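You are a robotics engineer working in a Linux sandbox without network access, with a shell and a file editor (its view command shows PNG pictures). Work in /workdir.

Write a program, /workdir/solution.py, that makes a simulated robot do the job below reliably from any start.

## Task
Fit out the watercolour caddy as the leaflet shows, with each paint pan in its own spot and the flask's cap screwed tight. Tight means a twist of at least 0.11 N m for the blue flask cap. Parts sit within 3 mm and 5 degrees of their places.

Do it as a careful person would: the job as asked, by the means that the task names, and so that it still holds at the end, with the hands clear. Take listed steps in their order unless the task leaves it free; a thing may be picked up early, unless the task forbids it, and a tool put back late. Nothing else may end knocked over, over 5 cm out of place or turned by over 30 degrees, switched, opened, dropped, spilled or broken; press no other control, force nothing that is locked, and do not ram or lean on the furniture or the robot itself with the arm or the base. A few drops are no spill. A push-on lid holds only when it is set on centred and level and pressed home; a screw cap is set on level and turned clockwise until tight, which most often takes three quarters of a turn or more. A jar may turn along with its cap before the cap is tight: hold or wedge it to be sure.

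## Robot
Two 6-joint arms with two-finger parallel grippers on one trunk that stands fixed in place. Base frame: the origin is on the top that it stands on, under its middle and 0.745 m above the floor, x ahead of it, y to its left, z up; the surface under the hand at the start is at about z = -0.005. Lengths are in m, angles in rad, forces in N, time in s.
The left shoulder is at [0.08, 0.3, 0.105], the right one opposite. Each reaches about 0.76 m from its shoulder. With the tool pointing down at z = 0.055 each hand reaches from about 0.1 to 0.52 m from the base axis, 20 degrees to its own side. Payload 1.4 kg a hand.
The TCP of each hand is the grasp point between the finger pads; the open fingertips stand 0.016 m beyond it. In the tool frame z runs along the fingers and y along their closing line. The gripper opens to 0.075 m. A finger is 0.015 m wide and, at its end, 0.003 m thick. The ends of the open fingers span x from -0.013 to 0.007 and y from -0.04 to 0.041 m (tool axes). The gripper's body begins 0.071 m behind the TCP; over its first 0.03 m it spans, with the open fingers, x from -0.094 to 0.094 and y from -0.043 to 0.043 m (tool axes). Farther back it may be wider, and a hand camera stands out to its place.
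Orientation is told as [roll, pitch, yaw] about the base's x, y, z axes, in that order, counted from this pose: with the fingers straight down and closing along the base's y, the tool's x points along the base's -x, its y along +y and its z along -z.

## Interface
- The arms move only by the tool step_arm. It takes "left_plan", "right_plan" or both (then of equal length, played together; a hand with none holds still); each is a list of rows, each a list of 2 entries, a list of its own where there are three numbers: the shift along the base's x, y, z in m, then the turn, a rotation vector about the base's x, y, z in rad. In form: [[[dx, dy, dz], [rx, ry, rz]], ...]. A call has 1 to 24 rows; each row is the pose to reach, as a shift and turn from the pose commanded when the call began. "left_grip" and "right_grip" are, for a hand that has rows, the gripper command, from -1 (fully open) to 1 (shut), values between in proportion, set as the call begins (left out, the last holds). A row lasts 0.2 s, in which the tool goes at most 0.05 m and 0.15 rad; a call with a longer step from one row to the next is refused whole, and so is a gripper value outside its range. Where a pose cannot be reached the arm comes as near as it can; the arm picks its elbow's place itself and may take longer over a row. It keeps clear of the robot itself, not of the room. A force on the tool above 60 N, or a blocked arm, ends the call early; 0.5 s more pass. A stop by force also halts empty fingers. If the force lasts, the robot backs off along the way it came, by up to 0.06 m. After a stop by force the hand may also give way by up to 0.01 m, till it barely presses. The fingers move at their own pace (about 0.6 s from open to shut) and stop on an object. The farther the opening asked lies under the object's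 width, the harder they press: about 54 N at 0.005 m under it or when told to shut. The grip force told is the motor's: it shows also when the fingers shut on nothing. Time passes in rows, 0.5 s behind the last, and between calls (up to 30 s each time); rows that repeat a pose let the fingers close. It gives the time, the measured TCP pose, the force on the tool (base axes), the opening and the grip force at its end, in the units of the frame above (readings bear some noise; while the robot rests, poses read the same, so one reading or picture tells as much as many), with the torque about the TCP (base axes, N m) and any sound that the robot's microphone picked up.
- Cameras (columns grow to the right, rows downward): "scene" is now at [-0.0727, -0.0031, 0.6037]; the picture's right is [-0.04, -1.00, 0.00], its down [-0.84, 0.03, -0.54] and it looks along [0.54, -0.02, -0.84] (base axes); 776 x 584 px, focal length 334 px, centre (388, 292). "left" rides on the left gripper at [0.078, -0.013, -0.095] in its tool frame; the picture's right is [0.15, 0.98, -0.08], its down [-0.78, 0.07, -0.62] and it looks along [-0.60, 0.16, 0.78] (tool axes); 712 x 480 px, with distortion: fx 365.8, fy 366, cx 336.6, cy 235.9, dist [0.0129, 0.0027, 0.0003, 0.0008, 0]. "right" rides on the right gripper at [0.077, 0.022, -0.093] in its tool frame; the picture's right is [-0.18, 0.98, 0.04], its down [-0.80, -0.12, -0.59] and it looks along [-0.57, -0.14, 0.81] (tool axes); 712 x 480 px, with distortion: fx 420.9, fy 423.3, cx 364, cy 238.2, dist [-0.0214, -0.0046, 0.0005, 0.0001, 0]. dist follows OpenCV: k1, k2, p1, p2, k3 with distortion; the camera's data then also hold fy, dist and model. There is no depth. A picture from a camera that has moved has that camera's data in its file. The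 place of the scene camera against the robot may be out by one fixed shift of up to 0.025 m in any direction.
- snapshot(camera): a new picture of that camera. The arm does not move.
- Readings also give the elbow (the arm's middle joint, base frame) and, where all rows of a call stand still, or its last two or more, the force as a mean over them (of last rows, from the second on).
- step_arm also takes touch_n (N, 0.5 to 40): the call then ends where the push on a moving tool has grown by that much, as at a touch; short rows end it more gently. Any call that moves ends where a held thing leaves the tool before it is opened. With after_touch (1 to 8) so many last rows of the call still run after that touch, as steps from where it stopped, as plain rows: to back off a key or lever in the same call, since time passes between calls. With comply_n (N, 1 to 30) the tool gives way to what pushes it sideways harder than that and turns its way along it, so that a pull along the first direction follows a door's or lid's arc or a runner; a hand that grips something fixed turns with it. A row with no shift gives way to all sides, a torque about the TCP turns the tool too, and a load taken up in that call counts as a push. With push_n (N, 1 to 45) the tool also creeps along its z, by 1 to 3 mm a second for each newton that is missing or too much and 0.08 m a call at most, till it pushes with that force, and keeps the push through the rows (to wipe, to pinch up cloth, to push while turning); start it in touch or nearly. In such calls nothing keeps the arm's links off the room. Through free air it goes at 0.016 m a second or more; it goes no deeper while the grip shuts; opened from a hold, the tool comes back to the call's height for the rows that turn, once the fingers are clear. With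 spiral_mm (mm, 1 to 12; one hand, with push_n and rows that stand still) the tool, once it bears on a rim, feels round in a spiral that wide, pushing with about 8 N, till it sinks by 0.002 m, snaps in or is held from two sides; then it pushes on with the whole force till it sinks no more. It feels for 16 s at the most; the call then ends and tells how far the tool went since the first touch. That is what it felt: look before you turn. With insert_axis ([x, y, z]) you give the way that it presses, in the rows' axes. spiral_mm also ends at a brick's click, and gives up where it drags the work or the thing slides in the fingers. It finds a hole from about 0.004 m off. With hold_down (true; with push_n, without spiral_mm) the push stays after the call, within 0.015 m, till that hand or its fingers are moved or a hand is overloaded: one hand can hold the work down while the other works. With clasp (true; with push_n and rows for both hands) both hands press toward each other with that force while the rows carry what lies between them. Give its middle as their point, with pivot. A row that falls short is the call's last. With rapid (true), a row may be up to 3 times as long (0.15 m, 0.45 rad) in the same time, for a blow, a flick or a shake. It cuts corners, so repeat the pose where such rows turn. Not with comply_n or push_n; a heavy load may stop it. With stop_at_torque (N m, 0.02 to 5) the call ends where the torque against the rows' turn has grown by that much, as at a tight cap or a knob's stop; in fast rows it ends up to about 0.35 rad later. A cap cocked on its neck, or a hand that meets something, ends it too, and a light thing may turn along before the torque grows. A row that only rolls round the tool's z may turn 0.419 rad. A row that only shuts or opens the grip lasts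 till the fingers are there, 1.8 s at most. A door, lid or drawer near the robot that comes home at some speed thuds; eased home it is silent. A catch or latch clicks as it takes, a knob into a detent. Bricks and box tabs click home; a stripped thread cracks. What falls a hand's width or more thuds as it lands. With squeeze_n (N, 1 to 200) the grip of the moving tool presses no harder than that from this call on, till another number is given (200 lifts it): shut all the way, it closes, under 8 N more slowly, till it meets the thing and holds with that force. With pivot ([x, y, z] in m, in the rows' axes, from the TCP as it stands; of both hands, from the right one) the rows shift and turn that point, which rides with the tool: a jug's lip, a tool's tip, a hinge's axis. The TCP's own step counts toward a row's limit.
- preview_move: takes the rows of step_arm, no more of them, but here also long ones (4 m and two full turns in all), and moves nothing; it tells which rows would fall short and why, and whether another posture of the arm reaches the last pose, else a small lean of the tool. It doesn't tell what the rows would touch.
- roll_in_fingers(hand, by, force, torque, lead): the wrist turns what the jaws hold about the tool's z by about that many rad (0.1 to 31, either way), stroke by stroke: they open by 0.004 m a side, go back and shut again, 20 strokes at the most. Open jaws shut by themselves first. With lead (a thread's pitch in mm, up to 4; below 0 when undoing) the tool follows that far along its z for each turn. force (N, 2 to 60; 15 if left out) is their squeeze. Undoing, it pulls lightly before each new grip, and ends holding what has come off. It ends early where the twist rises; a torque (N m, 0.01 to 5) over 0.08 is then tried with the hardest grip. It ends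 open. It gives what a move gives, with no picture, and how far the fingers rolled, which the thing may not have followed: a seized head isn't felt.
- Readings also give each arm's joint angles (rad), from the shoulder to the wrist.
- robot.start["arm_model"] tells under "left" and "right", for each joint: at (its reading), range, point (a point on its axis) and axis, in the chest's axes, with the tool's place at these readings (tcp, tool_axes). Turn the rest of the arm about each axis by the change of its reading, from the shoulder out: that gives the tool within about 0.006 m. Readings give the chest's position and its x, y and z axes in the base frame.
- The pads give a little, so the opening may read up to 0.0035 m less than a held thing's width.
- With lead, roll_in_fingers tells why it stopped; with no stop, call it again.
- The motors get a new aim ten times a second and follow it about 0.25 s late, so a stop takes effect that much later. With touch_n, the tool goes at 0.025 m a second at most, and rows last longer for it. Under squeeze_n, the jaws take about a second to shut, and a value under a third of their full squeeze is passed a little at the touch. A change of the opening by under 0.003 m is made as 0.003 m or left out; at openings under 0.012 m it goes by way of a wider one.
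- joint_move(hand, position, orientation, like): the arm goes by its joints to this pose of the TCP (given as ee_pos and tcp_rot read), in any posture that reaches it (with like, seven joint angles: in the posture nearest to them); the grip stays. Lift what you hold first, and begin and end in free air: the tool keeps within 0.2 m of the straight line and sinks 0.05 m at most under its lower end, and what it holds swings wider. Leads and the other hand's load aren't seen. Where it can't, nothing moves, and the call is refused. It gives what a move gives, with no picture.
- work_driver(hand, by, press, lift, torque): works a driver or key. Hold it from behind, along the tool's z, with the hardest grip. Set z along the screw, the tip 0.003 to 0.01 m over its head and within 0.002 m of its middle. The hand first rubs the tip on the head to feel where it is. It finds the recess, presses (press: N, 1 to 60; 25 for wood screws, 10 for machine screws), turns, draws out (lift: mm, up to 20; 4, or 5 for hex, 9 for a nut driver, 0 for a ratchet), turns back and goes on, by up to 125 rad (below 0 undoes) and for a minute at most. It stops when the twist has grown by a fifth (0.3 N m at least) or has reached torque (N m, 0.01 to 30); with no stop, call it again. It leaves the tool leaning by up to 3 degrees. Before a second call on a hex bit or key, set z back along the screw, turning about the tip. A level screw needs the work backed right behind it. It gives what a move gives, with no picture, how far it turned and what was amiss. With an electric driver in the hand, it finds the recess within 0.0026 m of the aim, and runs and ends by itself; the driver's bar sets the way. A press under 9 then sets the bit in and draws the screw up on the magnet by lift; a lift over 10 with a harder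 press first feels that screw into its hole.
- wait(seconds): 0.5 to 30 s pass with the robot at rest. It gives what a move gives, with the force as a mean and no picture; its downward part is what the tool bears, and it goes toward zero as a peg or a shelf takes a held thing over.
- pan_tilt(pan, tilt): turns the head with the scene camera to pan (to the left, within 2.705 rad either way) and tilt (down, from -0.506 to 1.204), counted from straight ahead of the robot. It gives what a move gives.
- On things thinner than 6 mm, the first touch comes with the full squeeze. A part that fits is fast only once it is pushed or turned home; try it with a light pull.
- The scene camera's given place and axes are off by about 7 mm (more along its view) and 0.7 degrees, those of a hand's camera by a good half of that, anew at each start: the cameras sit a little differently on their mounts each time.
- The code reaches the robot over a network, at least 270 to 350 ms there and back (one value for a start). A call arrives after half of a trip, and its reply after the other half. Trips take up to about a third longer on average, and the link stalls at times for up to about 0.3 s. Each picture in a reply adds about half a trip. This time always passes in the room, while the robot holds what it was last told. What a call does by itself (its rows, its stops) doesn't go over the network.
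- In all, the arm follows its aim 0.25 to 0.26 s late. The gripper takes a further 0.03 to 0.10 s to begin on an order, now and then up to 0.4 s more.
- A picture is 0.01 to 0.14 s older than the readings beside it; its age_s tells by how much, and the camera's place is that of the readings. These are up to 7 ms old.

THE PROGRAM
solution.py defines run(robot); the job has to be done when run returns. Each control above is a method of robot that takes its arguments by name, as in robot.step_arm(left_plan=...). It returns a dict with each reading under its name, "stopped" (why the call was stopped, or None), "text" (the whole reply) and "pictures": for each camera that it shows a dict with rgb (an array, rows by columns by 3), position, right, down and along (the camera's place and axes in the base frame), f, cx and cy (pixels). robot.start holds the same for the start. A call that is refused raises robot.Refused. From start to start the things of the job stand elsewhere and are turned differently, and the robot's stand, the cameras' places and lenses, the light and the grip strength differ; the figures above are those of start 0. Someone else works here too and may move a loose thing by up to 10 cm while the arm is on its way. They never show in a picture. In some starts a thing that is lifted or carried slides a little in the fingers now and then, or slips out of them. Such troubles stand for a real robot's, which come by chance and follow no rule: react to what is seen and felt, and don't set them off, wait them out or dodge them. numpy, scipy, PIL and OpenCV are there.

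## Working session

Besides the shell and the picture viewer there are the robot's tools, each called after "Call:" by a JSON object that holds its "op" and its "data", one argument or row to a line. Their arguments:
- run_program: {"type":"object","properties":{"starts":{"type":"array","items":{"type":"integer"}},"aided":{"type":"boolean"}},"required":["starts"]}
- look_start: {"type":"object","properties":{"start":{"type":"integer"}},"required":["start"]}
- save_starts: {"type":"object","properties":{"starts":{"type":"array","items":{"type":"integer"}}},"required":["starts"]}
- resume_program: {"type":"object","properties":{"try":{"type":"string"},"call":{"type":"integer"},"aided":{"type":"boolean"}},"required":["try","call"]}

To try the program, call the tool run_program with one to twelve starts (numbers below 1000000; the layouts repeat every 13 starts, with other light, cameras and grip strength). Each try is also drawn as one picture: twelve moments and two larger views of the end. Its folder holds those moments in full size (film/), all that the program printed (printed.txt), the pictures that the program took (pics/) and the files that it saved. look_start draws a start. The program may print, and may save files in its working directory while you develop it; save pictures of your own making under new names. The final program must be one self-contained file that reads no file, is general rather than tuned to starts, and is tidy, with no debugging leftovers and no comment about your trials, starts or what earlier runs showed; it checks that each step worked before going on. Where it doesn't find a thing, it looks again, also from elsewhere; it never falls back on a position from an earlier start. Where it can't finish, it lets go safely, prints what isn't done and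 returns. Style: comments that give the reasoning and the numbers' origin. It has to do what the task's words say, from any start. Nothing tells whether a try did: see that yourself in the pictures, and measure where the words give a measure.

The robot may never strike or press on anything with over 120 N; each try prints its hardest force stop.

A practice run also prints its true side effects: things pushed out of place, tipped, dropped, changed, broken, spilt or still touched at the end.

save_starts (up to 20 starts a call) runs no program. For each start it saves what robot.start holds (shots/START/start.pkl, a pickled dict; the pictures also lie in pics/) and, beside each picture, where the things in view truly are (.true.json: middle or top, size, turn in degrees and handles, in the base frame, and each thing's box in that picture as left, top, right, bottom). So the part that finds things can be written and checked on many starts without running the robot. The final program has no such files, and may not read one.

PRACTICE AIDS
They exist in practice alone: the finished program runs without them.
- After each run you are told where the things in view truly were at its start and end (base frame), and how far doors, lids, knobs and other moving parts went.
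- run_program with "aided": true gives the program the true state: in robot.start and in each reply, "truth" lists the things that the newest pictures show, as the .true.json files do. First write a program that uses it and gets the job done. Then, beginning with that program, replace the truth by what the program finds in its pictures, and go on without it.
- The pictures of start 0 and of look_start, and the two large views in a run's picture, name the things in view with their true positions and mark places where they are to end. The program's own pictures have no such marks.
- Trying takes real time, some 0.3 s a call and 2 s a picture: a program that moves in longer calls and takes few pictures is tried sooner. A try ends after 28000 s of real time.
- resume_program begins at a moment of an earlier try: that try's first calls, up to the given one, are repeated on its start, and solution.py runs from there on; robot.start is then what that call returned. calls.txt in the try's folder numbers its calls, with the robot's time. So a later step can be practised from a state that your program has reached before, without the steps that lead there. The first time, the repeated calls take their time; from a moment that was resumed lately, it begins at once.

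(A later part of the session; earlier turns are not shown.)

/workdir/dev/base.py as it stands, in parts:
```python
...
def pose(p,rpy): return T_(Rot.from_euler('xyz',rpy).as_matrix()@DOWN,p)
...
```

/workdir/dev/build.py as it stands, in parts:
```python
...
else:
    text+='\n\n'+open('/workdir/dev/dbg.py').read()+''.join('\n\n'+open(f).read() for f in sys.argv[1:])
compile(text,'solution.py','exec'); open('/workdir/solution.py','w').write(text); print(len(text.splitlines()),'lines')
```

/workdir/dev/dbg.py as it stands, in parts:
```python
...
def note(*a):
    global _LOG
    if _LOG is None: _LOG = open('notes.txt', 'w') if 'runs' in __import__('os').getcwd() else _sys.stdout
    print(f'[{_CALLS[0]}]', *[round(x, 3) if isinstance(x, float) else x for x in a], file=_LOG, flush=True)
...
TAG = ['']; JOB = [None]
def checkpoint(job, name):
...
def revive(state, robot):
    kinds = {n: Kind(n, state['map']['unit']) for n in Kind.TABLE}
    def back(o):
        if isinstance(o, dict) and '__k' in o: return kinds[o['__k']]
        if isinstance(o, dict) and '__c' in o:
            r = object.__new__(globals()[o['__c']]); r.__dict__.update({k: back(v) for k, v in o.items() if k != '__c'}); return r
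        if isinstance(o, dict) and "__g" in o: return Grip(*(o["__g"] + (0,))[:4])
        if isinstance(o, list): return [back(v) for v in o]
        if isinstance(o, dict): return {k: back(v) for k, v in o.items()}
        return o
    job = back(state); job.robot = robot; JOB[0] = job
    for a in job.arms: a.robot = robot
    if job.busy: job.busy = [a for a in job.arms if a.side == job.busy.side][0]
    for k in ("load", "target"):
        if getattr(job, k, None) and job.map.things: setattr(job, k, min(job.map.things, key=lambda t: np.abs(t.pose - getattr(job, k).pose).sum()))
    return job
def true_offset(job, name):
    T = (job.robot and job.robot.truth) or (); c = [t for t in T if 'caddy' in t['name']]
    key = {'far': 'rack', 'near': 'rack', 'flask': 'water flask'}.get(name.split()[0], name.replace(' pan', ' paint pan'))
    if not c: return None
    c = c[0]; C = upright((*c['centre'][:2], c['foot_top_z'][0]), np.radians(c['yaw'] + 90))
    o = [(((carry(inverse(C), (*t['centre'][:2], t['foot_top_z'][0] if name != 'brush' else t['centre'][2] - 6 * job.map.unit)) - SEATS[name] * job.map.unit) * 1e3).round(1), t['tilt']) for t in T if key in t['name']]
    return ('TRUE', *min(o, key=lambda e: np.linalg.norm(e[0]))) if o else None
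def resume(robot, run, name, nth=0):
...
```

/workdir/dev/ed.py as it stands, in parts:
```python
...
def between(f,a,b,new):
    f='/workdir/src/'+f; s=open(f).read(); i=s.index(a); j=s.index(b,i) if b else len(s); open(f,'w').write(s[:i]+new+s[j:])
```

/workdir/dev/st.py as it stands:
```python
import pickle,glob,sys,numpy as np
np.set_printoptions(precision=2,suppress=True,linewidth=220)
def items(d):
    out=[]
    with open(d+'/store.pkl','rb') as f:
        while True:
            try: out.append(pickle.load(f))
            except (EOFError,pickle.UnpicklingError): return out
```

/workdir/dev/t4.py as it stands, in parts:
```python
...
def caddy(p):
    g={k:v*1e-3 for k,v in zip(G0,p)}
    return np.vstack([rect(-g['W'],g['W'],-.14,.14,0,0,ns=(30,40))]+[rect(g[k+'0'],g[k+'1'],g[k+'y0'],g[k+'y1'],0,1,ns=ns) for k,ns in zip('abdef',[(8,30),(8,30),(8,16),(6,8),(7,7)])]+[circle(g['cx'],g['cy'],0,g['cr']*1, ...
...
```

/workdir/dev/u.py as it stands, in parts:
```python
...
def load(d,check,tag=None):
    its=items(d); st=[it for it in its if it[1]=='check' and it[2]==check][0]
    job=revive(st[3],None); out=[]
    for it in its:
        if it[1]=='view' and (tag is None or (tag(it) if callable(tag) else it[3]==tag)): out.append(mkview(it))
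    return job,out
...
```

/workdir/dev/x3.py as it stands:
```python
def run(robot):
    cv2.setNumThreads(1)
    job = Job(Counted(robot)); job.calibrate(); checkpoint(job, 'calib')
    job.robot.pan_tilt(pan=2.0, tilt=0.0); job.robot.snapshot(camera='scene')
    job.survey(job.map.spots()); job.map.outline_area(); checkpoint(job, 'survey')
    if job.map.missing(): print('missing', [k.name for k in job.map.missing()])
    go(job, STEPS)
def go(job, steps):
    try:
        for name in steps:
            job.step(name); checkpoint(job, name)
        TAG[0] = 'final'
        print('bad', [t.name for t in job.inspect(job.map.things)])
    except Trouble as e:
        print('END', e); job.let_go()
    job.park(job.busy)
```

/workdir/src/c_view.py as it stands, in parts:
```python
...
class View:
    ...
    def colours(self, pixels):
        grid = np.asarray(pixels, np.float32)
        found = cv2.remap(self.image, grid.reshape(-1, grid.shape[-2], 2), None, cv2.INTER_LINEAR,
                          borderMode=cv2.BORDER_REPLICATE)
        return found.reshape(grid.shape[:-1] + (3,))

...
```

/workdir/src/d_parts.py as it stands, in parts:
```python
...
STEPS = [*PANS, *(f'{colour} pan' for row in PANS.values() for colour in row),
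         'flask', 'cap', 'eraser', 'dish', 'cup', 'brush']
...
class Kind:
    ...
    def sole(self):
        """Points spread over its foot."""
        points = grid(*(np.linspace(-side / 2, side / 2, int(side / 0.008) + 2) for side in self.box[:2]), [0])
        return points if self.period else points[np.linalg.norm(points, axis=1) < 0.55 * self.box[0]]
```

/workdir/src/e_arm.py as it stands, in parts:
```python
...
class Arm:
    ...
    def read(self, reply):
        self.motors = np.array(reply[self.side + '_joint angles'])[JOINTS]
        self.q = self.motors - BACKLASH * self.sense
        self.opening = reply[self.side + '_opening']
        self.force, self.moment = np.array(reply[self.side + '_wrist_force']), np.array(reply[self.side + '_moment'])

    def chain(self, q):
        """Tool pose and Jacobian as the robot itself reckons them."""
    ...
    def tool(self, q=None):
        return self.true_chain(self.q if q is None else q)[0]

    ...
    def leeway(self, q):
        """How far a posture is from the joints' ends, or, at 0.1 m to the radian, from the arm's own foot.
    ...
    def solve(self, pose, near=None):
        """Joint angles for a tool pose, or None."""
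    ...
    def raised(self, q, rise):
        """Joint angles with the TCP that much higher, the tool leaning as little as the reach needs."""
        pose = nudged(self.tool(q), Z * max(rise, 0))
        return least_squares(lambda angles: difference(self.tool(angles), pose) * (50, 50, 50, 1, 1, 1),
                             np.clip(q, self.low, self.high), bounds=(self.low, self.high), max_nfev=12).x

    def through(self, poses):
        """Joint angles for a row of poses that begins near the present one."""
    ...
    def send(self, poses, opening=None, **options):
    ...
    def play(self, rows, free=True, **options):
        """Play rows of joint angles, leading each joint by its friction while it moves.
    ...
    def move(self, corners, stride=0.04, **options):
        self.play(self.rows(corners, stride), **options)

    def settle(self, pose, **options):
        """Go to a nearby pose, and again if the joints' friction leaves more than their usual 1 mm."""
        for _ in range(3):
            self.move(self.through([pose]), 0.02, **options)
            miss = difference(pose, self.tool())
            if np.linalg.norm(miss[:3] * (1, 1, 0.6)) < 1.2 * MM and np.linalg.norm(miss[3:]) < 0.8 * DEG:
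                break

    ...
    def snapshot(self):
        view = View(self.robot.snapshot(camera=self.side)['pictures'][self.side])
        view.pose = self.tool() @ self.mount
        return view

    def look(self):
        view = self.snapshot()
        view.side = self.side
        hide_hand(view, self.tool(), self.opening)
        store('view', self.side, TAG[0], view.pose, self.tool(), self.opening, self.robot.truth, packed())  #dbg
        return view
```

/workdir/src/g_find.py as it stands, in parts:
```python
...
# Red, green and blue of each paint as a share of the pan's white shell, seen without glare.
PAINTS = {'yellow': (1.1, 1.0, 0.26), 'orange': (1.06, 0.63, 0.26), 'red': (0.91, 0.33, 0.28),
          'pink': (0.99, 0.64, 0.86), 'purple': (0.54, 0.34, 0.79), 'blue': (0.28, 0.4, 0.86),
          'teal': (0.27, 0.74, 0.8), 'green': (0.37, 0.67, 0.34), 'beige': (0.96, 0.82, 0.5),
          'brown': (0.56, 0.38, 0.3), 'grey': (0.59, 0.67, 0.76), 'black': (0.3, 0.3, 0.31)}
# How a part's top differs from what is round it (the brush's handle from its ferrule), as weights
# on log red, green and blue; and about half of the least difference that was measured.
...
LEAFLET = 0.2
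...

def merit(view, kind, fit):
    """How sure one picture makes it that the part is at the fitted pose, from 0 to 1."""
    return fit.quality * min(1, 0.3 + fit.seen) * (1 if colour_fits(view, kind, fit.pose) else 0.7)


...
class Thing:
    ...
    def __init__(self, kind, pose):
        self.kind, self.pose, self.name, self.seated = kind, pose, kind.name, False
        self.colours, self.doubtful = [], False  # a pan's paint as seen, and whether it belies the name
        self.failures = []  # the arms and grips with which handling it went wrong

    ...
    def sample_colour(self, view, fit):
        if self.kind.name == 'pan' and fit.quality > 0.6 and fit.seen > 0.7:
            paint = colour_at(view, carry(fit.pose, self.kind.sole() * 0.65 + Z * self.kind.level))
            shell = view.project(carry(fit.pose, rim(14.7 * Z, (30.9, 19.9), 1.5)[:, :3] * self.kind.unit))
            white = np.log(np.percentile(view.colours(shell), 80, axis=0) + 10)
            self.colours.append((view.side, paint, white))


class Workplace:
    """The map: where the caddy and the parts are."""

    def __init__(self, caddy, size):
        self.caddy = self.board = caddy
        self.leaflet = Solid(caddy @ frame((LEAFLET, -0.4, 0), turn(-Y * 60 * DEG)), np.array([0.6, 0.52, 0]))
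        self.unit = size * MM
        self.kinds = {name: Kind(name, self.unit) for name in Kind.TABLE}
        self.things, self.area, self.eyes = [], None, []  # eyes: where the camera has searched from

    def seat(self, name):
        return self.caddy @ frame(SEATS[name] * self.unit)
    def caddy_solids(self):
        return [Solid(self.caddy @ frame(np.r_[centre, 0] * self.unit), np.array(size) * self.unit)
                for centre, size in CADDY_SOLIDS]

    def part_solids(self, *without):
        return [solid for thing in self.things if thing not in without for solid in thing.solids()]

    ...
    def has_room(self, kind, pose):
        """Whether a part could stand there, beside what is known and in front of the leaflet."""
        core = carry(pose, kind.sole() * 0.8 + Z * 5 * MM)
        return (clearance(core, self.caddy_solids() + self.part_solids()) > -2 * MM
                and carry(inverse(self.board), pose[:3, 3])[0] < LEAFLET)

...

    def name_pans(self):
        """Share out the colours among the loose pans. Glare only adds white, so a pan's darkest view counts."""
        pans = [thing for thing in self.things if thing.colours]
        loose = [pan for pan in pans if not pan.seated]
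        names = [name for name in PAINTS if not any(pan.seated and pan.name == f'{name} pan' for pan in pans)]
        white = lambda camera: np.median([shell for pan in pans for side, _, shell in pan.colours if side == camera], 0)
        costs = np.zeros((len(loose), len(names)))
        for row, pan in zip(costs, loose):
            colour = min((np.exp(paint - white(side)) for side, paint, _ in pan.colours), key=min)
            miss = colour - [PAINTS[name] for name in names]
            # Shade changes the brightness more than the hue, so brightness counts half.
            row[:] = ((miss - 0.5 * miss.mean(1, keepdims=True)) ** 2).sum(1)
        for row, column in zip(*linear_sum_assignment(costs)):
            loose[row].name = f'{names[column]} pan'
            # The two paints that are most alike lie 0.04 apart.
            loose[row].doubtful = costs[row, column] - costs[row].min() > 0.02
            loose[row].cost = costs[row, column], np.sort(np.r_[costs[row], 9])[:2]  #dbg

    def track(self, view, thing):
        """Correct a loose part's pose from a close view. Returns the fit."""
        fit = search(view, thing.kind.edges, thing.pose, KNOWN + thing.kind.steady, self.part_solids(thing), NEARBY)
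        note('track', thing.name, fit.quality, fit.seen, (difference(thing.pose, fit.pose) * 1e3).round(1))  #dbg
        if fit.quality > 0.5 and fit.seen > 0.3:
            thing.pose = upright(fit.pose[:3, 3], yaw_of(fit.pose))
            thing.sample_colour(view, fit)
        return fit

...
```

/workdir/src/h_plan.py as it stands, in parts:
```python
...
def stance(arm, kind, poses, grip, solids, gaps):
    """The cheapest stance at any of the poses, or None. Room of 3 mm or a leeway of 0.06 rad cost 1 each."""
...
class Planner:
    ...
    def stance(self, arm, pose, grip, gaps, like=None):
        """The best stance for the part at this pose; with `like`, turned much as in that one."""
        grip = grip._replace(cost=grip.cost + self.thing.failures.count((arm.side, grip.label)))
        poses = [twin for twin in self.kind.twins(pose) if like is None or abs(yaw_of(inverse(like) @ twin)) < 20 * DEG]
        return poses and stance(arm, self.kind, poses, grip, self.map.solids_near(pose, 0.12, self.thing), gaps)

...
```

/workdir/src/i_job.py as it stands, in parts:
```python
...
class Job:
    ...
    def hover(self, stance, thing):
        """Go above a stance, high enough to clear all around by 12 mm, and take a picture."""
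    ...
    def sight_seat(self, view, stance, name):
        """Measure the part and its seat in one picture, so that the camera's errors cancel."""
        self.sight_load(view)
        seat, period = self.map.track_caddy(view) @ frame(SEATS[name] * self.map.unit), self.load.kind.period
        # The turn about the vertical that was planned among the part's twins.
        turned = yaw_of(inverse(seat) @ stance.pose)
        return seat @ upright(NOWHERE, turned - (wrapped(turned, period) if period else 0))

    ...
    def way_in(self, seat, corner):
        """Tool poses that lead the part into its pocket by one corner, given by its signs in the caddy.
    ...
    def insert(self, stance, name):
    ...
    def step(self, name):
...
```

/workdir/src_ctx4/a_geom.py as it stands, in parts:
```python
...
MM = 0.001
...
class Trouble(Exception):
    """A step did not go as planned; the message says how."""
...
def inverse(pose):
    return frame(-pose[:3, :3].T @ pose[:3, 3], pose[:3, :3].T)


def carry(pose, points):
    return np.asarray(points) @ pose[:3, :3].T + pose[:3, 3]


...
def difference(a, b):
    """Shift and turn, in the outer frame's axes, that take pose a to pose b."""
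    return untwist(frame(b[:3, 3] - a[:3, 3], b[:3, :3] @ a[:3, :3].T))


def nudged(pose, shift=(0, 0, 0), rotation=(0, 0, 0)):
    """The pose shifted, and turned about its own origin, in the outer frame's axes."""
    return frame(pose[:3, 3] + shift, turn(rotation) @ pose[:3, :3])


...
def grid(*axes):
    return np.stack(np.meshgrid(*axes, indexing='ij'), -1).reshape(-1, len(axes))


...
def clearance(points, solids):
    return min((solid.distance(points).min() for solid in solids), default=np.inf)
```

```bash
cd /workdir/dev && grep -h "guess" ../runs/022_*/notes.txt ../runs/015_*/notes.txt ../runs/010_*/notes.txt | sed 's/  */ /g' | sort -k4,4n | awk '$4>0.57 && $4<0.8' | cut -c1-120 | head -40
cat > t32.py <<'E'
from u import *
from collections import defaultdict
R=pickle.load(open('col.pkl','rb'))
R=[r for r in R if not(r['run'] in('009_start47','009_start48') and r['true'] in ('brown','black') and np.median(r['paint'])<90 and np.median(r['shell'])<150)]
for r in R:
    r['p']=np.log(np.median(r['paint'],0)+10); r['w']=np.log(np.percentile(r['shell'],80,axis=0)+10)
for run in {r['run'] for r in R}:
    for s in ('left','right'):
        q=[r for r in R if r['run']==run and r['side']==s]
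        for r in q: r['g']=np.median([x['w'] for x in q if not x['close']] or [r['w']],0)
names=list(PAINTS)
if __name__=='__main__':
  for n in names:
    for close in (0,1):
        a=np.array([np.exp(r['p']-r['w']) for r in R if r['true']==n and r['close']==close])
        print(n,close,len(a),'own',np.percentile(a,[5,50,95],axis=0).round(2).tolist())
E
python3 t32.py | head -30
```

```text
[101] guess pan 0.596 [0.921 0.467] free TAKEN [-51. 186.4 -0.9] 57
[107] guess pan 0.597 [0.675 0.618 0.498 0.457 0.335 0.279] free [ 148.3 -476.7 2. ] 101
[100] guess pan 0.611 [0.864 0.568] free TAKEN [ -25.2 -292. -2.1] 80
[112] guess brush 0.65 [0.705 0.66 0.585 0.557 0.538 0.389] free TAKEN [149.1 194. 6.1] 6
[112] guess flask 0.661 [0.706 0.657 0.62 0.609 0.552 0.541] free TAKEN [ 79.6 -408.3 -4.7] 59
[113] guess flask 0.688 [0.746 0.674 0.643 0.578 0.512 0.444] free TAKEN [ 67.4 -415.9 0. ] 71
[106] guess brush 0.705 [0.841 0.663 0.61 0.54 0.488 0.423] free TAKEN [149.7 210.3 6.7] 172
[106] guess pan 0.705 [0.74 0.715 0.659 0.536] free TAKEN [ 15.5 176. -2.6] 149
[97] guess eraser 0.706 [0.77 0.74 0.607 0.582 0.521 0.296] free TAKEN [ 49.5 -488.7 0.3] 43
[106] guess pan 0.708 [0.849 0.654 0.621 0.56 0.36 0.354] free TAKEN [ 74. 179.9 -1.6] 44
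[286] guess pan 0.71 [0.804 0.791 0.536 0.464 0.387 0.375] free [ -39.7 -384. -0.7] 6
[108] guess flask 0.72 [0.771 0.715 0.673 0.599 0.535 0.471] free TAKEN [ 82.6 -447.6 -3.5] 28
[97] guess dish 0.734 [0.927 0.876] free TAKEN [ -49.5 -493.5 -1.8] 111
[97] guess flask 0.738 [0.8 0.721 0.693 0.673 0.48 ] free TAKEN [ 69.7 -415.7 -1.5] 71
[113] guess pan 0.74 [0.798 0.752 0.67 0.443 0.34 0.314] free TAKEN [ 37.9 -276.7 -2.9] 50
[101] guess flask 0.742 [0.798 0.793 0.636 0.515] free TAKEN [ 83.3 -402.6 -1.5] 16
[101] guess dish 0.748 [0.958 0.887] free TAKEN [ -31.8 -508.6 0.6] 58
[100] guess flask 0.75 [0.774 0.745 0.732 0.525 0.483] free TAKEN [ 84.7 -449.3 -1.3] 27
[683] guess flask 0.751 [0.786 0.745 0.723 0.691 0.668 0.637] free TAKEN [ 82.1 -448.8 -0. ] 26
[242] guess pan 0.754 [0.826 0.74 0.696 0.676 0.593 0.531] free TAKEN [ 71.3 271.8 -1.6] 54
[485] guess pan 0.756 [0.847 0.719 0.701 0.664 0.531] free TAKEN [-51.9 188. -0.7] 57
[580] guess pan 0.756 [0.887 0.854 0.525] free TAKEN [ -64.1 -190. 0.2] 149
[758] guess flask 0.759 [0.781 0.767 0.728 0.59 0.572 0.547] free TAKEN [ 80.9 -450.5 -0.6] 26
[303] guess pan 0.763 [0.842 0.776 0.67 0.667] free TAKEN [ 29.5 217. -1. ] 99
[100] guess pan 0.764 [0.848 0.738 0.708 0.701 0.636 0.597] free TAKEN [ 97.3 -294.5 -0.7] 156
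[106] guess pan 0.764 [0.853 0.755 0.684 0.664 0.614 0.526] free TAKEN [ 44. -263.1 -2.8] 156
[106] guess pan 0.769 [0.818 0.807 0.683 0.609] free TAKEN [-53.6 189.5 -3. ] 56
[392] guess flask 0.769 [0.79 0.774 0.744 0.688 0.672 0.425] free TAKEN [ 79.9 -450.2 -1.5] 26
[100] guess pan 0.773 [0.913 0.779 0.627] free TAKEN [ -21.5 -346.9 -1. ] 63
[97] guess pan 0.777 [0.814 0.791 0.725] free TAKEN [-59.5 199.5 -1.1] 150
[485] guess pan 0.785 [0.823 0.806 0.726 0.661 0.635 0.635] free TAKEN [ 44.3 237.4 -1.3] 44
[113] guess pan 0.787 [0.833 0.772 0.755 0.755 0.729 0.707] free TAKEN [ 38.6 -334.8 1.8] 123
[106] guess pan 0.797 [0.847 0.787 0.758 0.736 0.426] free TAKEN [-54.2 275. 0.2] 55
[100] guess pan 0.799 [0.837 0.784 0.777 0.72 0.639] free TAKEN [ 74.1 268.2 -1.4] 161
yellow 0 99 own [[1.0, 0.91, 0.2], [1.05, 0.98, 0.41], [1.15, 1.09, 0.79]]
yellow 1 4 own [[0.98, 0.87, 0.23], [1.01, 0.89, 0.35], [1.01, 0.91, 0.38]]
orange 0 96 own [[0.93, 0.6, 0.23], [1.02, 0.69, 0.4], [1.07, 0.84, 0.68]]
orange 1 10 own [[0.84, 0.49, 0.18], [0.9, 0.54, 0.28], [1.0, 0.7, 0.55]]
red 0 82 own [[0.84, 0.29, 0.24], [0.95, 0.43, 0.41], [1.03, 0.58, 0.62]]
red 1 3 own [[0.75, 0.23, 0.18], [0.86, 0.28, 0.34], [0.9, 0.35, 0.41]]
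pink 0 111 own [[0.99, 0.63, 0.8], [1.03, 0.74, 0.91], [1.12, 0.87, 1.02]]
pink 1 6 own [[0.87, 0.59, 0.71], [0.94, 0.61, 0.79], [1.02, 0.65, 0.87]]
purple 0 95 own [[0.52, 0.33, 0.7], [0.63, 0.43, 0.78], [0.87, 0.67, 0.91]]
purple 1 5 own [[0.43, 0.31, 0.57], [0.5, 0.31, 0.62], [0.53, 0.37, 0.73]]
blue 0 79 own [[0.27, 0.4, 0.78], [0.38, 0.47, 0.87], [0.66, 0.7, 1.04]]
blue 1 4 own [[0.2, 0.36, 0.71], [0.27, 0.37, 0.79], [0.33, 0.39, 0.85]]
teal 0 93 own [[0.24, 0.7, 0.69], [0.38, 0.79, 0.79], [0.67, 0.93, 0.95]]
teal 1 4 own [[0.19, 0.6, 0.63], [0.29, 0.66, 0.66], [0.33, 0.68, 0.68]]
green 0 90 own [[0.35, 0.62, 0.29], [0.47, 0.73, 0.42], [0.78, 0.95, 0.88]]
green 1 3 own [[0.34, 0.55, 0.28], [0.39, 0.59, 0.32], [0.5, 0.63, 0.4]]
beige 0 89 own [[0.87, 0.77, 0.49], [0.98, 0.84, 0.6], [1.06, 0.95, 0.77]]
beige 1 3 own [[0.84, 0.77, 0.54], [0.91, 0.79, 0.57], [0.96, 0.8, 0.6]]
brown 0 87 own [[0.55, 0.36, 0.27], [0.63, 0.45, 0.4], [0.84, 0.7, 0.61]]
brown 1 2 own [[0.46, 0.31, 0.21], [0.48, 0.32, 0.23], [0.5, 0.32, 0.25]]
grey 0 98 own [[0.61, 0.62, 0.66], [0.73, 0.74, 0.78], [0.83, 0.83, 0.87]]
grey 1 3 own [[0.56, 0.59, 0.64], [0.62, 0.67, 0.72], [0.64, 0.68, 0.75]]
black 0 96 own [[0.28, 0.27, 0.28], [0.39, 0.38, 0.37], [0.78, 0.74, 0.83]]
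black 1 2 own [[0.35, 0.32, 0.31], [0.47, 0.41, 0.38], [0.58, 0.49, 0.44]]
```

```bash
cd /workdir/dev && cat > t33.py <<'E'
from t32 import *
O=np.array([np.exp(r['p']-r['w']) for r in R]); L=np.array([names.index(r['true']) for r in R]); close=np.array([r['close'] for r in R])
KG=grid(np.linspace(.75,1.25,21),np.linspace(0,.9,31)**1.5)
def costs(O,P,sig=.035,gc=12):
    k,g=KG.T[:,:,None,None]
    M=k*np.sqrt(P**2+g*(1-P**2))
    c=((O[:,None,None]-M)**2).sum(-1)/sig**2+((k[...,0]-1)/.07)**2+gc*g[...,0]
    return c.min(1)
P=np.array([PAINTS[n] for n in names])*.95
from scipy.optimize import minimize
for i,n in enumerate(names):
    o=O[L==i]; w=1+3*close[L==i]
    P[i]=minimize(lambda p:(w*np.minimum(costs(o,p[None])[:,0],20)).sum(),P[i],method='Nelder-Mead').x
print({n:tuple(float(x) for x in p.round(2)) for n,p in zip(names,P)})
C=np.vstack([costs(o,P) for o in np.array_split(O,10)])
own=C[np.arange(len(L)),L]; print('own cost pct',np.percentile(own,[50,90,99,100]))
ex=own-C.min(1); print('single wrong',(ex>0).mean(),[(R[i]['true'],names[C[i].argmin()],round(ex[i],1),R[i]['close']) for i in np.argsort(-ex)[:12]])
print('close',np.sort(ex[close])[-5:],np.sort(own[close])[-5:])
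Co=C.copy(); Co[np.arange(len(L)),L]=999; print('close margins',np.sort((Co.min(1)-own)[close]).round(0))
for run in sorted({r['run'] for r in R}):
    idx=[[j for j,r in enumerate(R) if r['run']==run and r['true']==n and not r['close']] for n in names]
    M=np.array([np.minimum(C[j]-C[j].min(1,keepdims=True),25).mean(0) if j else np.zeros(12) for j in idx]); d=np.diag(M)
    sw=M+M.T-d[:,None]-d[None]+999*np.eye(12); i,j=np.unravel_index(sw.argmin(),sw.shape)
    print(run,(linear_sum_assignment(M)[1]==np.arange(12)).all(),'least swap',names[i],names[j],sw.min().round(1),'max doubt',(d-M.min(1)).max().round(1))
E
python3 t33.py | cut -c1-700 | head -40
```

```text
{'yellow': (1.05, 0.96, 0.23), 'orange': (0.97, 0.59, 0.21), 'red': (0.92, 0.29, 0.26), 'pink': (1.02, 0.69, 0.87), 'purple': (0.56, 0.35, 0.75), 'blue': (0.25, 0.39, 0.84), 'teal': (0.25, 0.75, 0.76), 'green': (0.39, 0.67, 0.32), 'beige': (0.95, 0.82, 0.55), 'brown': (0.58, 0.37, 0.28), 'grey': (0.69, 0.71, 0.75), 'black': (0.31, 0.3, 0.3)}
own cost pct [ 2.62  7.57 25.95 51.6 ]
single wrong 0.05326460481099656 [('black', 'beige', np.float64(44.6), False), ('beige', 'black', np.float64(41.5), False), ('purple', 'pink', np.float64(33.7), False), ('green', 'teal', np.float64(26.8), False), ('brown', 'orange', np.float64(22.8), False), ('purple', 'pink', np.float64(21.7), False), ('green', 'teal', np.float64(18.1), False), ('purple', 'pink', np.float64(17.0), False), ('black', 'brown', np.float64(16.5), False), ('green', 'teal', np.float64(15.9), False), ('black', 'blue', np.float64(14.9), False), ('black', 'blue', np.float64(13.6), False)]
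close [0.   0.   0.   0.   6.49] [7.38 8.06 9.23 9.77 9.91]
close margins [-6.  1.  2.  3.  6.  6.  8.  9.  9.  9. 14. 15. 16. 16. 16. 17. 18. 18. 18. 21. 21. 21. 23. 23. 23. 23. 23. 23. 24. 26. 26. 27. 28. 29. 32. 36. 36. 36. 37. 40. 40. 44. 45. 56. 57. 61. 63. 79. 99.]
009_start39 True least swap yellow beige 10.9 max doubt 0.0
009_start40 True least swap purple grey 23.0 max doubt 0.0
009_start41 True least swap orange beige 22.2 max doubt 0.0
009_start42 True least swap red brown 0.0 max doubt 0.0
009_start43 True least swap yellow beige 31.3 max doubt 0.0
009_start44 True least swap grey black 28.5 max doubt 0.0
009_start45 True least swap orange brown 10.3 max doubt 0.0
009_start47 True least swap brown grey 19.1 max doubt 0.0
009_start48 True least swap blue grey 10.1 max doubt 0.0
009_start49 True least swap yellow beige 21.0 max doubt 0.0
010_start52 True least swap yellow beige 12.9 max doubt 0.0
010_start54 True least swap orange blue 0.0 max doubt 0.0
010_start55 True least swap grey black 21.8 max doubt 0.0
015_start52 True least swap purple grey 28.9 max doubt 0.0
022_start65 True least swap grey black 22.4 max doubt 0.0
022_start66 True least swap orange beige 12.2 max doubt 0.0
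022_start67 True least swap grey black 16.7 max doubt 0.0
022_start68 True least swap grey black 21.0 max doubt 0.0
022_start69 True least swap yellow beige 14.0 max doubt 0.0
022_start70 True least swap orange beige 16.0 max doubt 0.0
```

```bash
cd /workdir/dev && cat > t33.py <<'E'
from t32 import *
O=np.array([np.exp(r['p']-r['w']) for r in R]); L=np.array([names.index(r['true']) for r in R]); close=np.array([r['close'] for r in R])
KG=grid(np.linspace(.75,1.25,21),np.linspace(0,.9,19))
def costs(O,P,s0,s1,ks):
    k,g=KG.T[:,:,None]
    M=k[...,None]*np.sqrt(P**2+g[...,None]**2*(1-P**2)); sig=s0+s1*g
    c=((O[:,None,None]-M)**2).sum(-1)/sig**2+((k-1)/ks)**2+6*np.log(sig/s0)
    return c.min(1)
from scipy.optimize import minimize
for par in ((.03,.1,.07),(.03,.2,.07),(.025,.15,.08)):
  P=np.array([PAINTS[n] for n in names])*.95
  for i,n in enumerate(names):
    o=O[L==i]; w=1+3*close[L==i]
    P[i]=minimize(lambda p:(w*np.minimum(costs(o,p[None],*par)[:,0],20)).sum(),P[i],method='Nelder-Mead',options=dict(xatol=.003,fatol=.1)).x
  print(par,{n:tuple(float(x) for x in p.round(2)) for n,p in zip(names,P)})
  C=np.vstack([costs(o,P,*par) for o in np.array_split(O,10)])
  own=C[np.arange(len(L)),L]; print('own cost pct',np.percentile(own,[50,90,99,100]))
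  ex=own-C.min(1); print('single wrong',(ex>0).mean(),[(R[i]['true'],names[C[i].argmin()],round(ex[i])) for i in np.argsort(-ex)[:7]])
  Co=C.copy(); Co[np.arange(len(L)),L]=999; print('close margins',np.sort((Co.min(1)-own)[close]).round(0)[:12])
  out=[]
  for run in sorted({r['run'] for r in R}):
    idx=[[j for j,r in enumerate(R) if r['run']==run and r['true']==n and not r['close']] for n in names]
    M=np.array([np.minimum(C[j]-C[j].min(1,keepdims=True),20).mean(0) if j else 20-20*np.eye(12)[k] for k,j in enumerate(idx)]); d=np.diag(M)
    sw=M+M.T-d[:,None]-d[None]+999*np.eye(12); out.append((sw.min(),(d-M.min(1)).max()))
  print(np.sort(np.array(out)[:,0]).round(0),np.array(out)[:,1].max())
E
python3 t33.py | cut -c1-500 | head -40
```

```text
(0.03, 0.1, 0.07) {'yellow': (1.04, 0.95, 0.25), 'orange': (0.97, 0.58, 0.22), 'red': (0.91, 0.3, 0.26), 'pink': (1.02, 0.69, 0.86), 'purple': (0.56, 0.36, 0.74), 'blue': (0.28, 0.4, 0.84), 'teal': (0.26, 0.75, 0.76), 'green': (0.4, 0.67, 0.33), 'beige': (0.97, 0.84, 0.59), 'brown': (0.59, 0.39, 0.31), 'grey': (0.71, 0.72, 0.76), 'black': (0.33, 0.32, 0.32)}
own cost pct [ 4.61  7.53 11.94 23.85]
single wrong 0.05670103092783505 [('beige', 'black', 18), ('purple', 'pink', 10), ('orange', 'beige', 7), ('brown', 'grey', 6), ('brown', 'beige', 6), ('black', 'orange', 6), ('purple', 'pink', 4)]
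close margins [-2. -1. -1.  0.  1.  3.  4.  5.  5.  5.  5.  5.]
[ 5.  6.  9. 10. 10. 11. 11. 12. 12. 14. 15. 16. 17. 18. 18. 18. 19. 19. 20. 21.] 0.3378200939257785
(0.03, 0.2, 0.07) {'yellow': (1.04, 0.96, 0.33), 'orange': (0.97, 0.61, 0.3), 'red': (0.92, 0.34, 0.3), 'pink': (1.03, 0.71, 0.88), 'purple': (0.56, 0.37, 0.75), 'blue': (0.31, 0.43, 0.85), 'teal': (0.33, 0.76, 0.77), 'green': (0.42, 0.68, 0.35), 'beige': (0.97, 0.84, 0.6), 'brown': (0.59, 0.4, 0.33), 'grey': (0.71, 0.73, 0.76), 'black': (0.33, 0.33, 0.33)}
own cost pct [ 5.38  9.28 14.11 19.29]
single wrong 0.07474226804123711 [('beige', 'black', 11), ('purple', 'pink', 10), ('brown', 'grey', 9), ('orange', 'beige', 9), ('brown', 'beige', 7), ('black', 'grey', 6), ('purple', 'pink', 6)]
close margins [-3. -2.  0.  1.  1.  1.  2.  2.  3.  3.  4.  5.]
[ 4.  5.  7.  7.  7.  7.  8.  8.  9. 10. 10. 11. 15. 16. 16. 16. 16. 16. 17. 17.] 0.7306561725304088
(0.025, 0.15, 0.08) {'yellow': (1.03, 0.95, 0.27), 'orange': (0.98, 0.59, 0.25), 'red': (0.92, 0.32, 0.27), 'pink': (1.04, 0.71, 0.88), 'purple': (0.57, 0.37, 0.76), 'blue': (0.3, 0.42, 0.85), 'teal': (0.31, 0.76, 0.77), 'green': (0.41, 0.67, 0.34), 'beige': (0.97, 0.84, 0.59), 'brown': (0.6, 0.41, 0.32), 'grey': (0.71, 0.72, 0.76), 'black': (0.34, 0.33, 0.33)}
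own cost pct [ 5.88  9.28 13.76 20.97]
single wrong 0.06443298969072164 [('beige', 'black', 13), ('purple', 'pink', 11), ('orange', 'beige', 9), ('brown', 'grey', 8), ('brown', 'beige', 6), ('purple', 'pink', 5), ('black', 'grey', 5)]
close margins [-2. -2.  1.  2.  2.  2.  4.  5.  5.  5.  5.  5.]
[ 5.  5.  8.  8.  9.  9. 10. 10. 11. 12. 13. 15. 17. 17. 17. 17. 18. 19. 19. 20.] 0.0
```

```bash
cd /workdir && cp -r src src_ctx5 && python3 - <<'E'
import sys; sys.path.insert(0,'/workdir/dev'); from ed import *
between('g_find.py',"PAINTS = {","# How a part's top","""PAINTS = {'yellow': (1.04, 0.95, 0.25), 'orange': (0.97, 0.58, 0.22), 'red': (0.91, 0.3, 0.26),
          'pink': (1.02, 0.69, 0.86), 'purple': (0.56, 0.36, 0.74), 'blue': (0.28, 0.4, 0.84),
          'teal': (0.26, 0.75, 0.76), 'green': (0.4, 0.67, 0.33), 'beige': (0.97, 0.84, 0.59),
          'brown': (0.59, 0.39, 0.31), 'grey': (0.71, 0.72, 0.76), 'black': (0.33, 0.32, 0.32)}
""")
sub('g_find.py',"def merit(view",'''def paint_costs(colour):
    """How badly each paint explains a colour, given as a share of the shell's: -2 log likelihood.

    Brightness varies by 7 % and each channel by 0.03. Glare adds light of a less certain colour.
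    """
    gain, glare = grid(np.linspace(0.75, 1.25, 21), np.linspace(0, 0.9, 19)).T[:, :, None, None]
    paints, spread = np.array(list(PAINTS.values())), 0.03 + 0.1 * glare
    miss = colour - gain * np.sqrt(paints ** 2 + glare ** 2 * (1 - paints ** 2))
    costs = (((miss / spread) ** 2 + 2 * np.log(spread)).sum(2) + ((gain[..., 0] - 1) / 0.07) ** 2).min(0)
    return (costs - costs.min()).clip(0, 40)  # one odd picture must not outweigh all others


def merit(view''')
between('g_find.py',"            white = np.log(np.percentile","\n\n\nclass Workplace","""            self.colours.append(paint_costs(np.exp(paint) / (np.percentile(view.colours(shell), 80, axis=0) + 10)))""")
sub('g_find.py',"# a pan's paint as seen, and whether it belies the name","# a pan's paint_costs in each view, and whether they belie its name")
between('g_find.py',"    def name_pans","    def track(self",'''    def name_pans(self):
        """Share out the colours that are not yet seated among the loose pans."""
        pans = [thing for thing in self.things if thing.colours and not thing.seated]
        seated = [thing.name for thing in self.things if thing.seated]
        free = [index for index, colour in enumerate(PAINTS) if f'{colour} pan' not in seated]
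        costs = np.array([np.mean(pan.colours, 0)[free] for pan in pans]).reshape(len(pans), len(free))
        for row, column in zip(*linear_sum_assignment(costs)):
            pans[row].name = f'{list(PAINTS)[free[column]]} pan'
            # The right paint's cost stays within 1 of the least; the next paint's is mostly over 10.
            pans[row].doubtful = costs[row, column] - costs[row].min() > 6
            pans[row].cost = costs[row, column], np.sort(np.r_[costs[row], 99])[:2]  #dbg

''')
sub('g_find.py',"""        return (clearance(core, self.caddy_solids() + self.part_solids()) > -2 * MM
                and carry(inverse(self.board), pose[:3, 3])[0] < LEAFLET)""","""        return clearance(core, self.caddy_solids() + self.part_solids()) > -2 * MM and clearance(core, [self.leaflet]) > 5 * MM""")
sub('e_arm.py',"        view.side = self.side\n","")
s=open('dev/dbg.py').read()
s=s.replace("    for k in (\"load\"","    for t in job.map.things: t.colours = [paint_costs(np.exp(c[1] - c[2])) if isinstance(c, tuple) else c for c in t.colours]\n    for k in (\"load\"")
open('dev/dbg.py','w').write(s)
E
grep -h "CHECKPOINT near rack\|CHECKPOINT blue pan\|CHECKPOINT red pan" runs/022_*/notes.txt | head -20
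cat > dev/x6.py <<'E'
def _ins(self, stance, name):
        arm, thing = stance.arm, self.load
        TAG[0] = 'insert ' + name
        seat = self.sight_seat(self.hover(stance, thing), stance, name)
        corners = [(1, 1), (-1, -1), (-1, 1), (1, -1)]
        leeways = [arm.solve(nudged(self.way_in(seat, corner)[0], 5 * MM * Z), arm.q) for corner in corners]
        corners = [corner for corner, q in zip(corners, leeways) if q is not None and arm.leeway(q) > 0.02]
        def rep(tag, snap=True):
            P = arm.tool() @ self.held; R = self.map.caddy[:3, :3]
            est = (carry(P, Z * 8 * MM) - seat[:3, 3]) @ R; est[2] = (carry(inverse(seat) @ P, thing.kind.sole())[:, 2]).min()
            if snap: arm.snapshot()
            note('STAGE', name, arm.side, self.grip.label, corner, tag, (est * 1e3).round(1), true_offset(self, name), arm.force)
        for corner, share in zip(corners * 3, (0.45, 0.55, 0.7)):
            arm.settle(self.way_in(seat, corner)[0])
            seat = self.sight_seat(arm.look(), stance, name)
            rep('look', False)
            way = self.way_in(seat, corner)
            if np.linalg.norm(difference(arm.tool(), way[0])[:2]) > 1.5 * MM:
                arm.settle(way[0])
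            for tag, part in (('down', way[1:4]), ('drag', way[4:8]), ('press', way[8:])):
                arm.play(arm.through(part), free=False); rep(tag)
            left = (inverse(seat) @ arm.tool() @ self.held)[2, 3]
            if left < share * thing.kind.depth:
                arm.send([arm.chain(arm.motors)[0]]); rep('relax', False)
                return
            arm.move([arm.raised(arm.q, thing.kind.depth - left + 8 * MM)], 0.008)
        raise Trouble(f'the {name} did not go in')
Job.insert = _ins
def run(robot):
    import os
    start = os.getcwd().split('start')[-1]
    job = resume(robot, '022_start' + start, 'near rack')
    job.robot.pan_tilt(pan=2.0, tilt=0.0); job.robot.snapshot(camera='scene')
    for name in STEPS[2:14]: job.step(name); checkpoint(job, name)
E
python3 dev/build.py dev/x3.py dev/x6.py
```

```text
[162] CHECKPOINT near rack cpu 52 t 372
[223] CHECKPOINT red pan cpu 53 t 484
[434] CHECKPOINT blue pan cpu 97 t 1011
[162] CHECKPOINT near rack cpu 51 t 360
[263] CHECKPOINT red pan cpu 55 t 564
[339] CHECKPOINT blue pan cpu 57 t 716
[160] CHECKPOINT near rack cpu 52 t 382
[246] CHECKPOINT red pan cpu 55 t 556
[350] CHECKPOINT blue pan cpu 60 t 781
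[169] CHECKPOINT near rack cpu 50 t 390
[262] CHECKPOINT red pan cpu 52 t 576
[165] CHECKPOINT near rack cpu 48 t 377
[233] CHECKPOINT red pan cpu 49 t 501
[163] CHECKPOINT near rack cpu 51 t 371
1691 lines
```

Call:
{"op": "resume_program", "data": {
  "try": "022_start69",
  "call": 165,
  "aided": true
}}

```text
start 69: the program crashed; ended at 1724 s after 688 calls; force stops 0; side effects: none; picture: runs/023_start69/film.png
truly, at the start (base frame, m): walnut watercolour caddy middle [0.259, 0.173, 0.021], turned -86.0 degrees; black pan rack middle [0.403, 0.183, 0.013], turned 85.0 degrees; black pan rack middle [0.449, -0.18, 0.013], turned 91.0 degrees; yellow paint pan middle [0.326, 0.347, 0.013], turned -82.0 degrees; red paint pan middle [0.313, -0.14, 0.013], turned 95.0 degrees; pink paint pan middle [0.315, 0.407, 0.013], turned 0.0 degrees; purple paint pan middle [0.383, -0.115, 0.013], turned 87.0 degrees; blue paint pan middle [0.275, -0.181, 0.013], turned -13.0 degrees; green paint pan middle [0.25, -0.12, 0.013], turned 68.0 degrees; beige paint pan middle [0.391, -0.152, 0.013], turned 107.0 degrees; brown paint pan middle [0.319, -0.184, 0.013], turned -169.0 degrees; grey paint pan middle [0.25, 0.376, 0.013], turned 160.0 degrees; black paint pan middle [0.191, 0.344, 0.013], turned 147.0 degrees; square water flask middle [0.368, -0.228, 0.035], turned -121.0 degrees; small rinsing cup middle [0.457, -0.293, 0.023], turned -118.0 degrees; twin mixing dish middle [0.274, -0.348, 0.014], turned -149.0 degrees
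truly, at the end (base frame, m): walnut watercolour caddy middle [0.26, 0.173, 0.021], turned -86.0 degrees; black pan rack middle [0.324, 0.22, 0.026], turned 94.0 degrees; red paint pan middle [0.323, 0.232, 0.035], turned 94.0 degrees; pink paint pan middle [0.325, 0.208, 0.035], turned -85.0 degrees; purple paint pan middle [0.327, 0.184, 0.035], turned 94.0 degrees; blue paint pan middle [0.328, 0.16, 0.035], turned -86.0 degrees; square water flask middle [0.368, -0.228, 0.035], turned -120.0 degrees; small rinsing cup middle [0.458, -0.293, 0.023], turned -118.0 degrees; twin mixing dish middle [0.274, -0.348, 0.014], turned -149.0 degrees; pink block eraser middle [0.386, -0.311, 0.014], turned 137.0 degrees; red wash brush middle [0.391, 0.388, 0.018], turned -174.0 degrees; blue flask cap middle [0.312, -0.274, 0.013], turned -30.0 degrees
While fitting the red pan: the red pan did not go in.
While fitting the beige pan: the left arm was stopped: stopped in row 6 (left hand): the held thing left the tool; the commanded pose is now the measured one.
While fitting the brown pan: the brown pan does not sit in its place.
While fitting the brown pan: the brown pan is not to be seen.
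While fitting the brown pan: the brown pan is not to be seen.
While fitting the brown pan: the brown pan is not to be seen.
Traceback (most recent call last):
  File "solution.py", line 1691, in run
    for name in STEPS[2:14]: job.step(name); checkpoint(job, name)
                             ~~~~~~~~^^^^^^
  File "solution.py", line 1563, in step
    raise Trouble(f'the {name} could not be fitted')
<run_path>.Trouble: the brown pan could not be fitted
```

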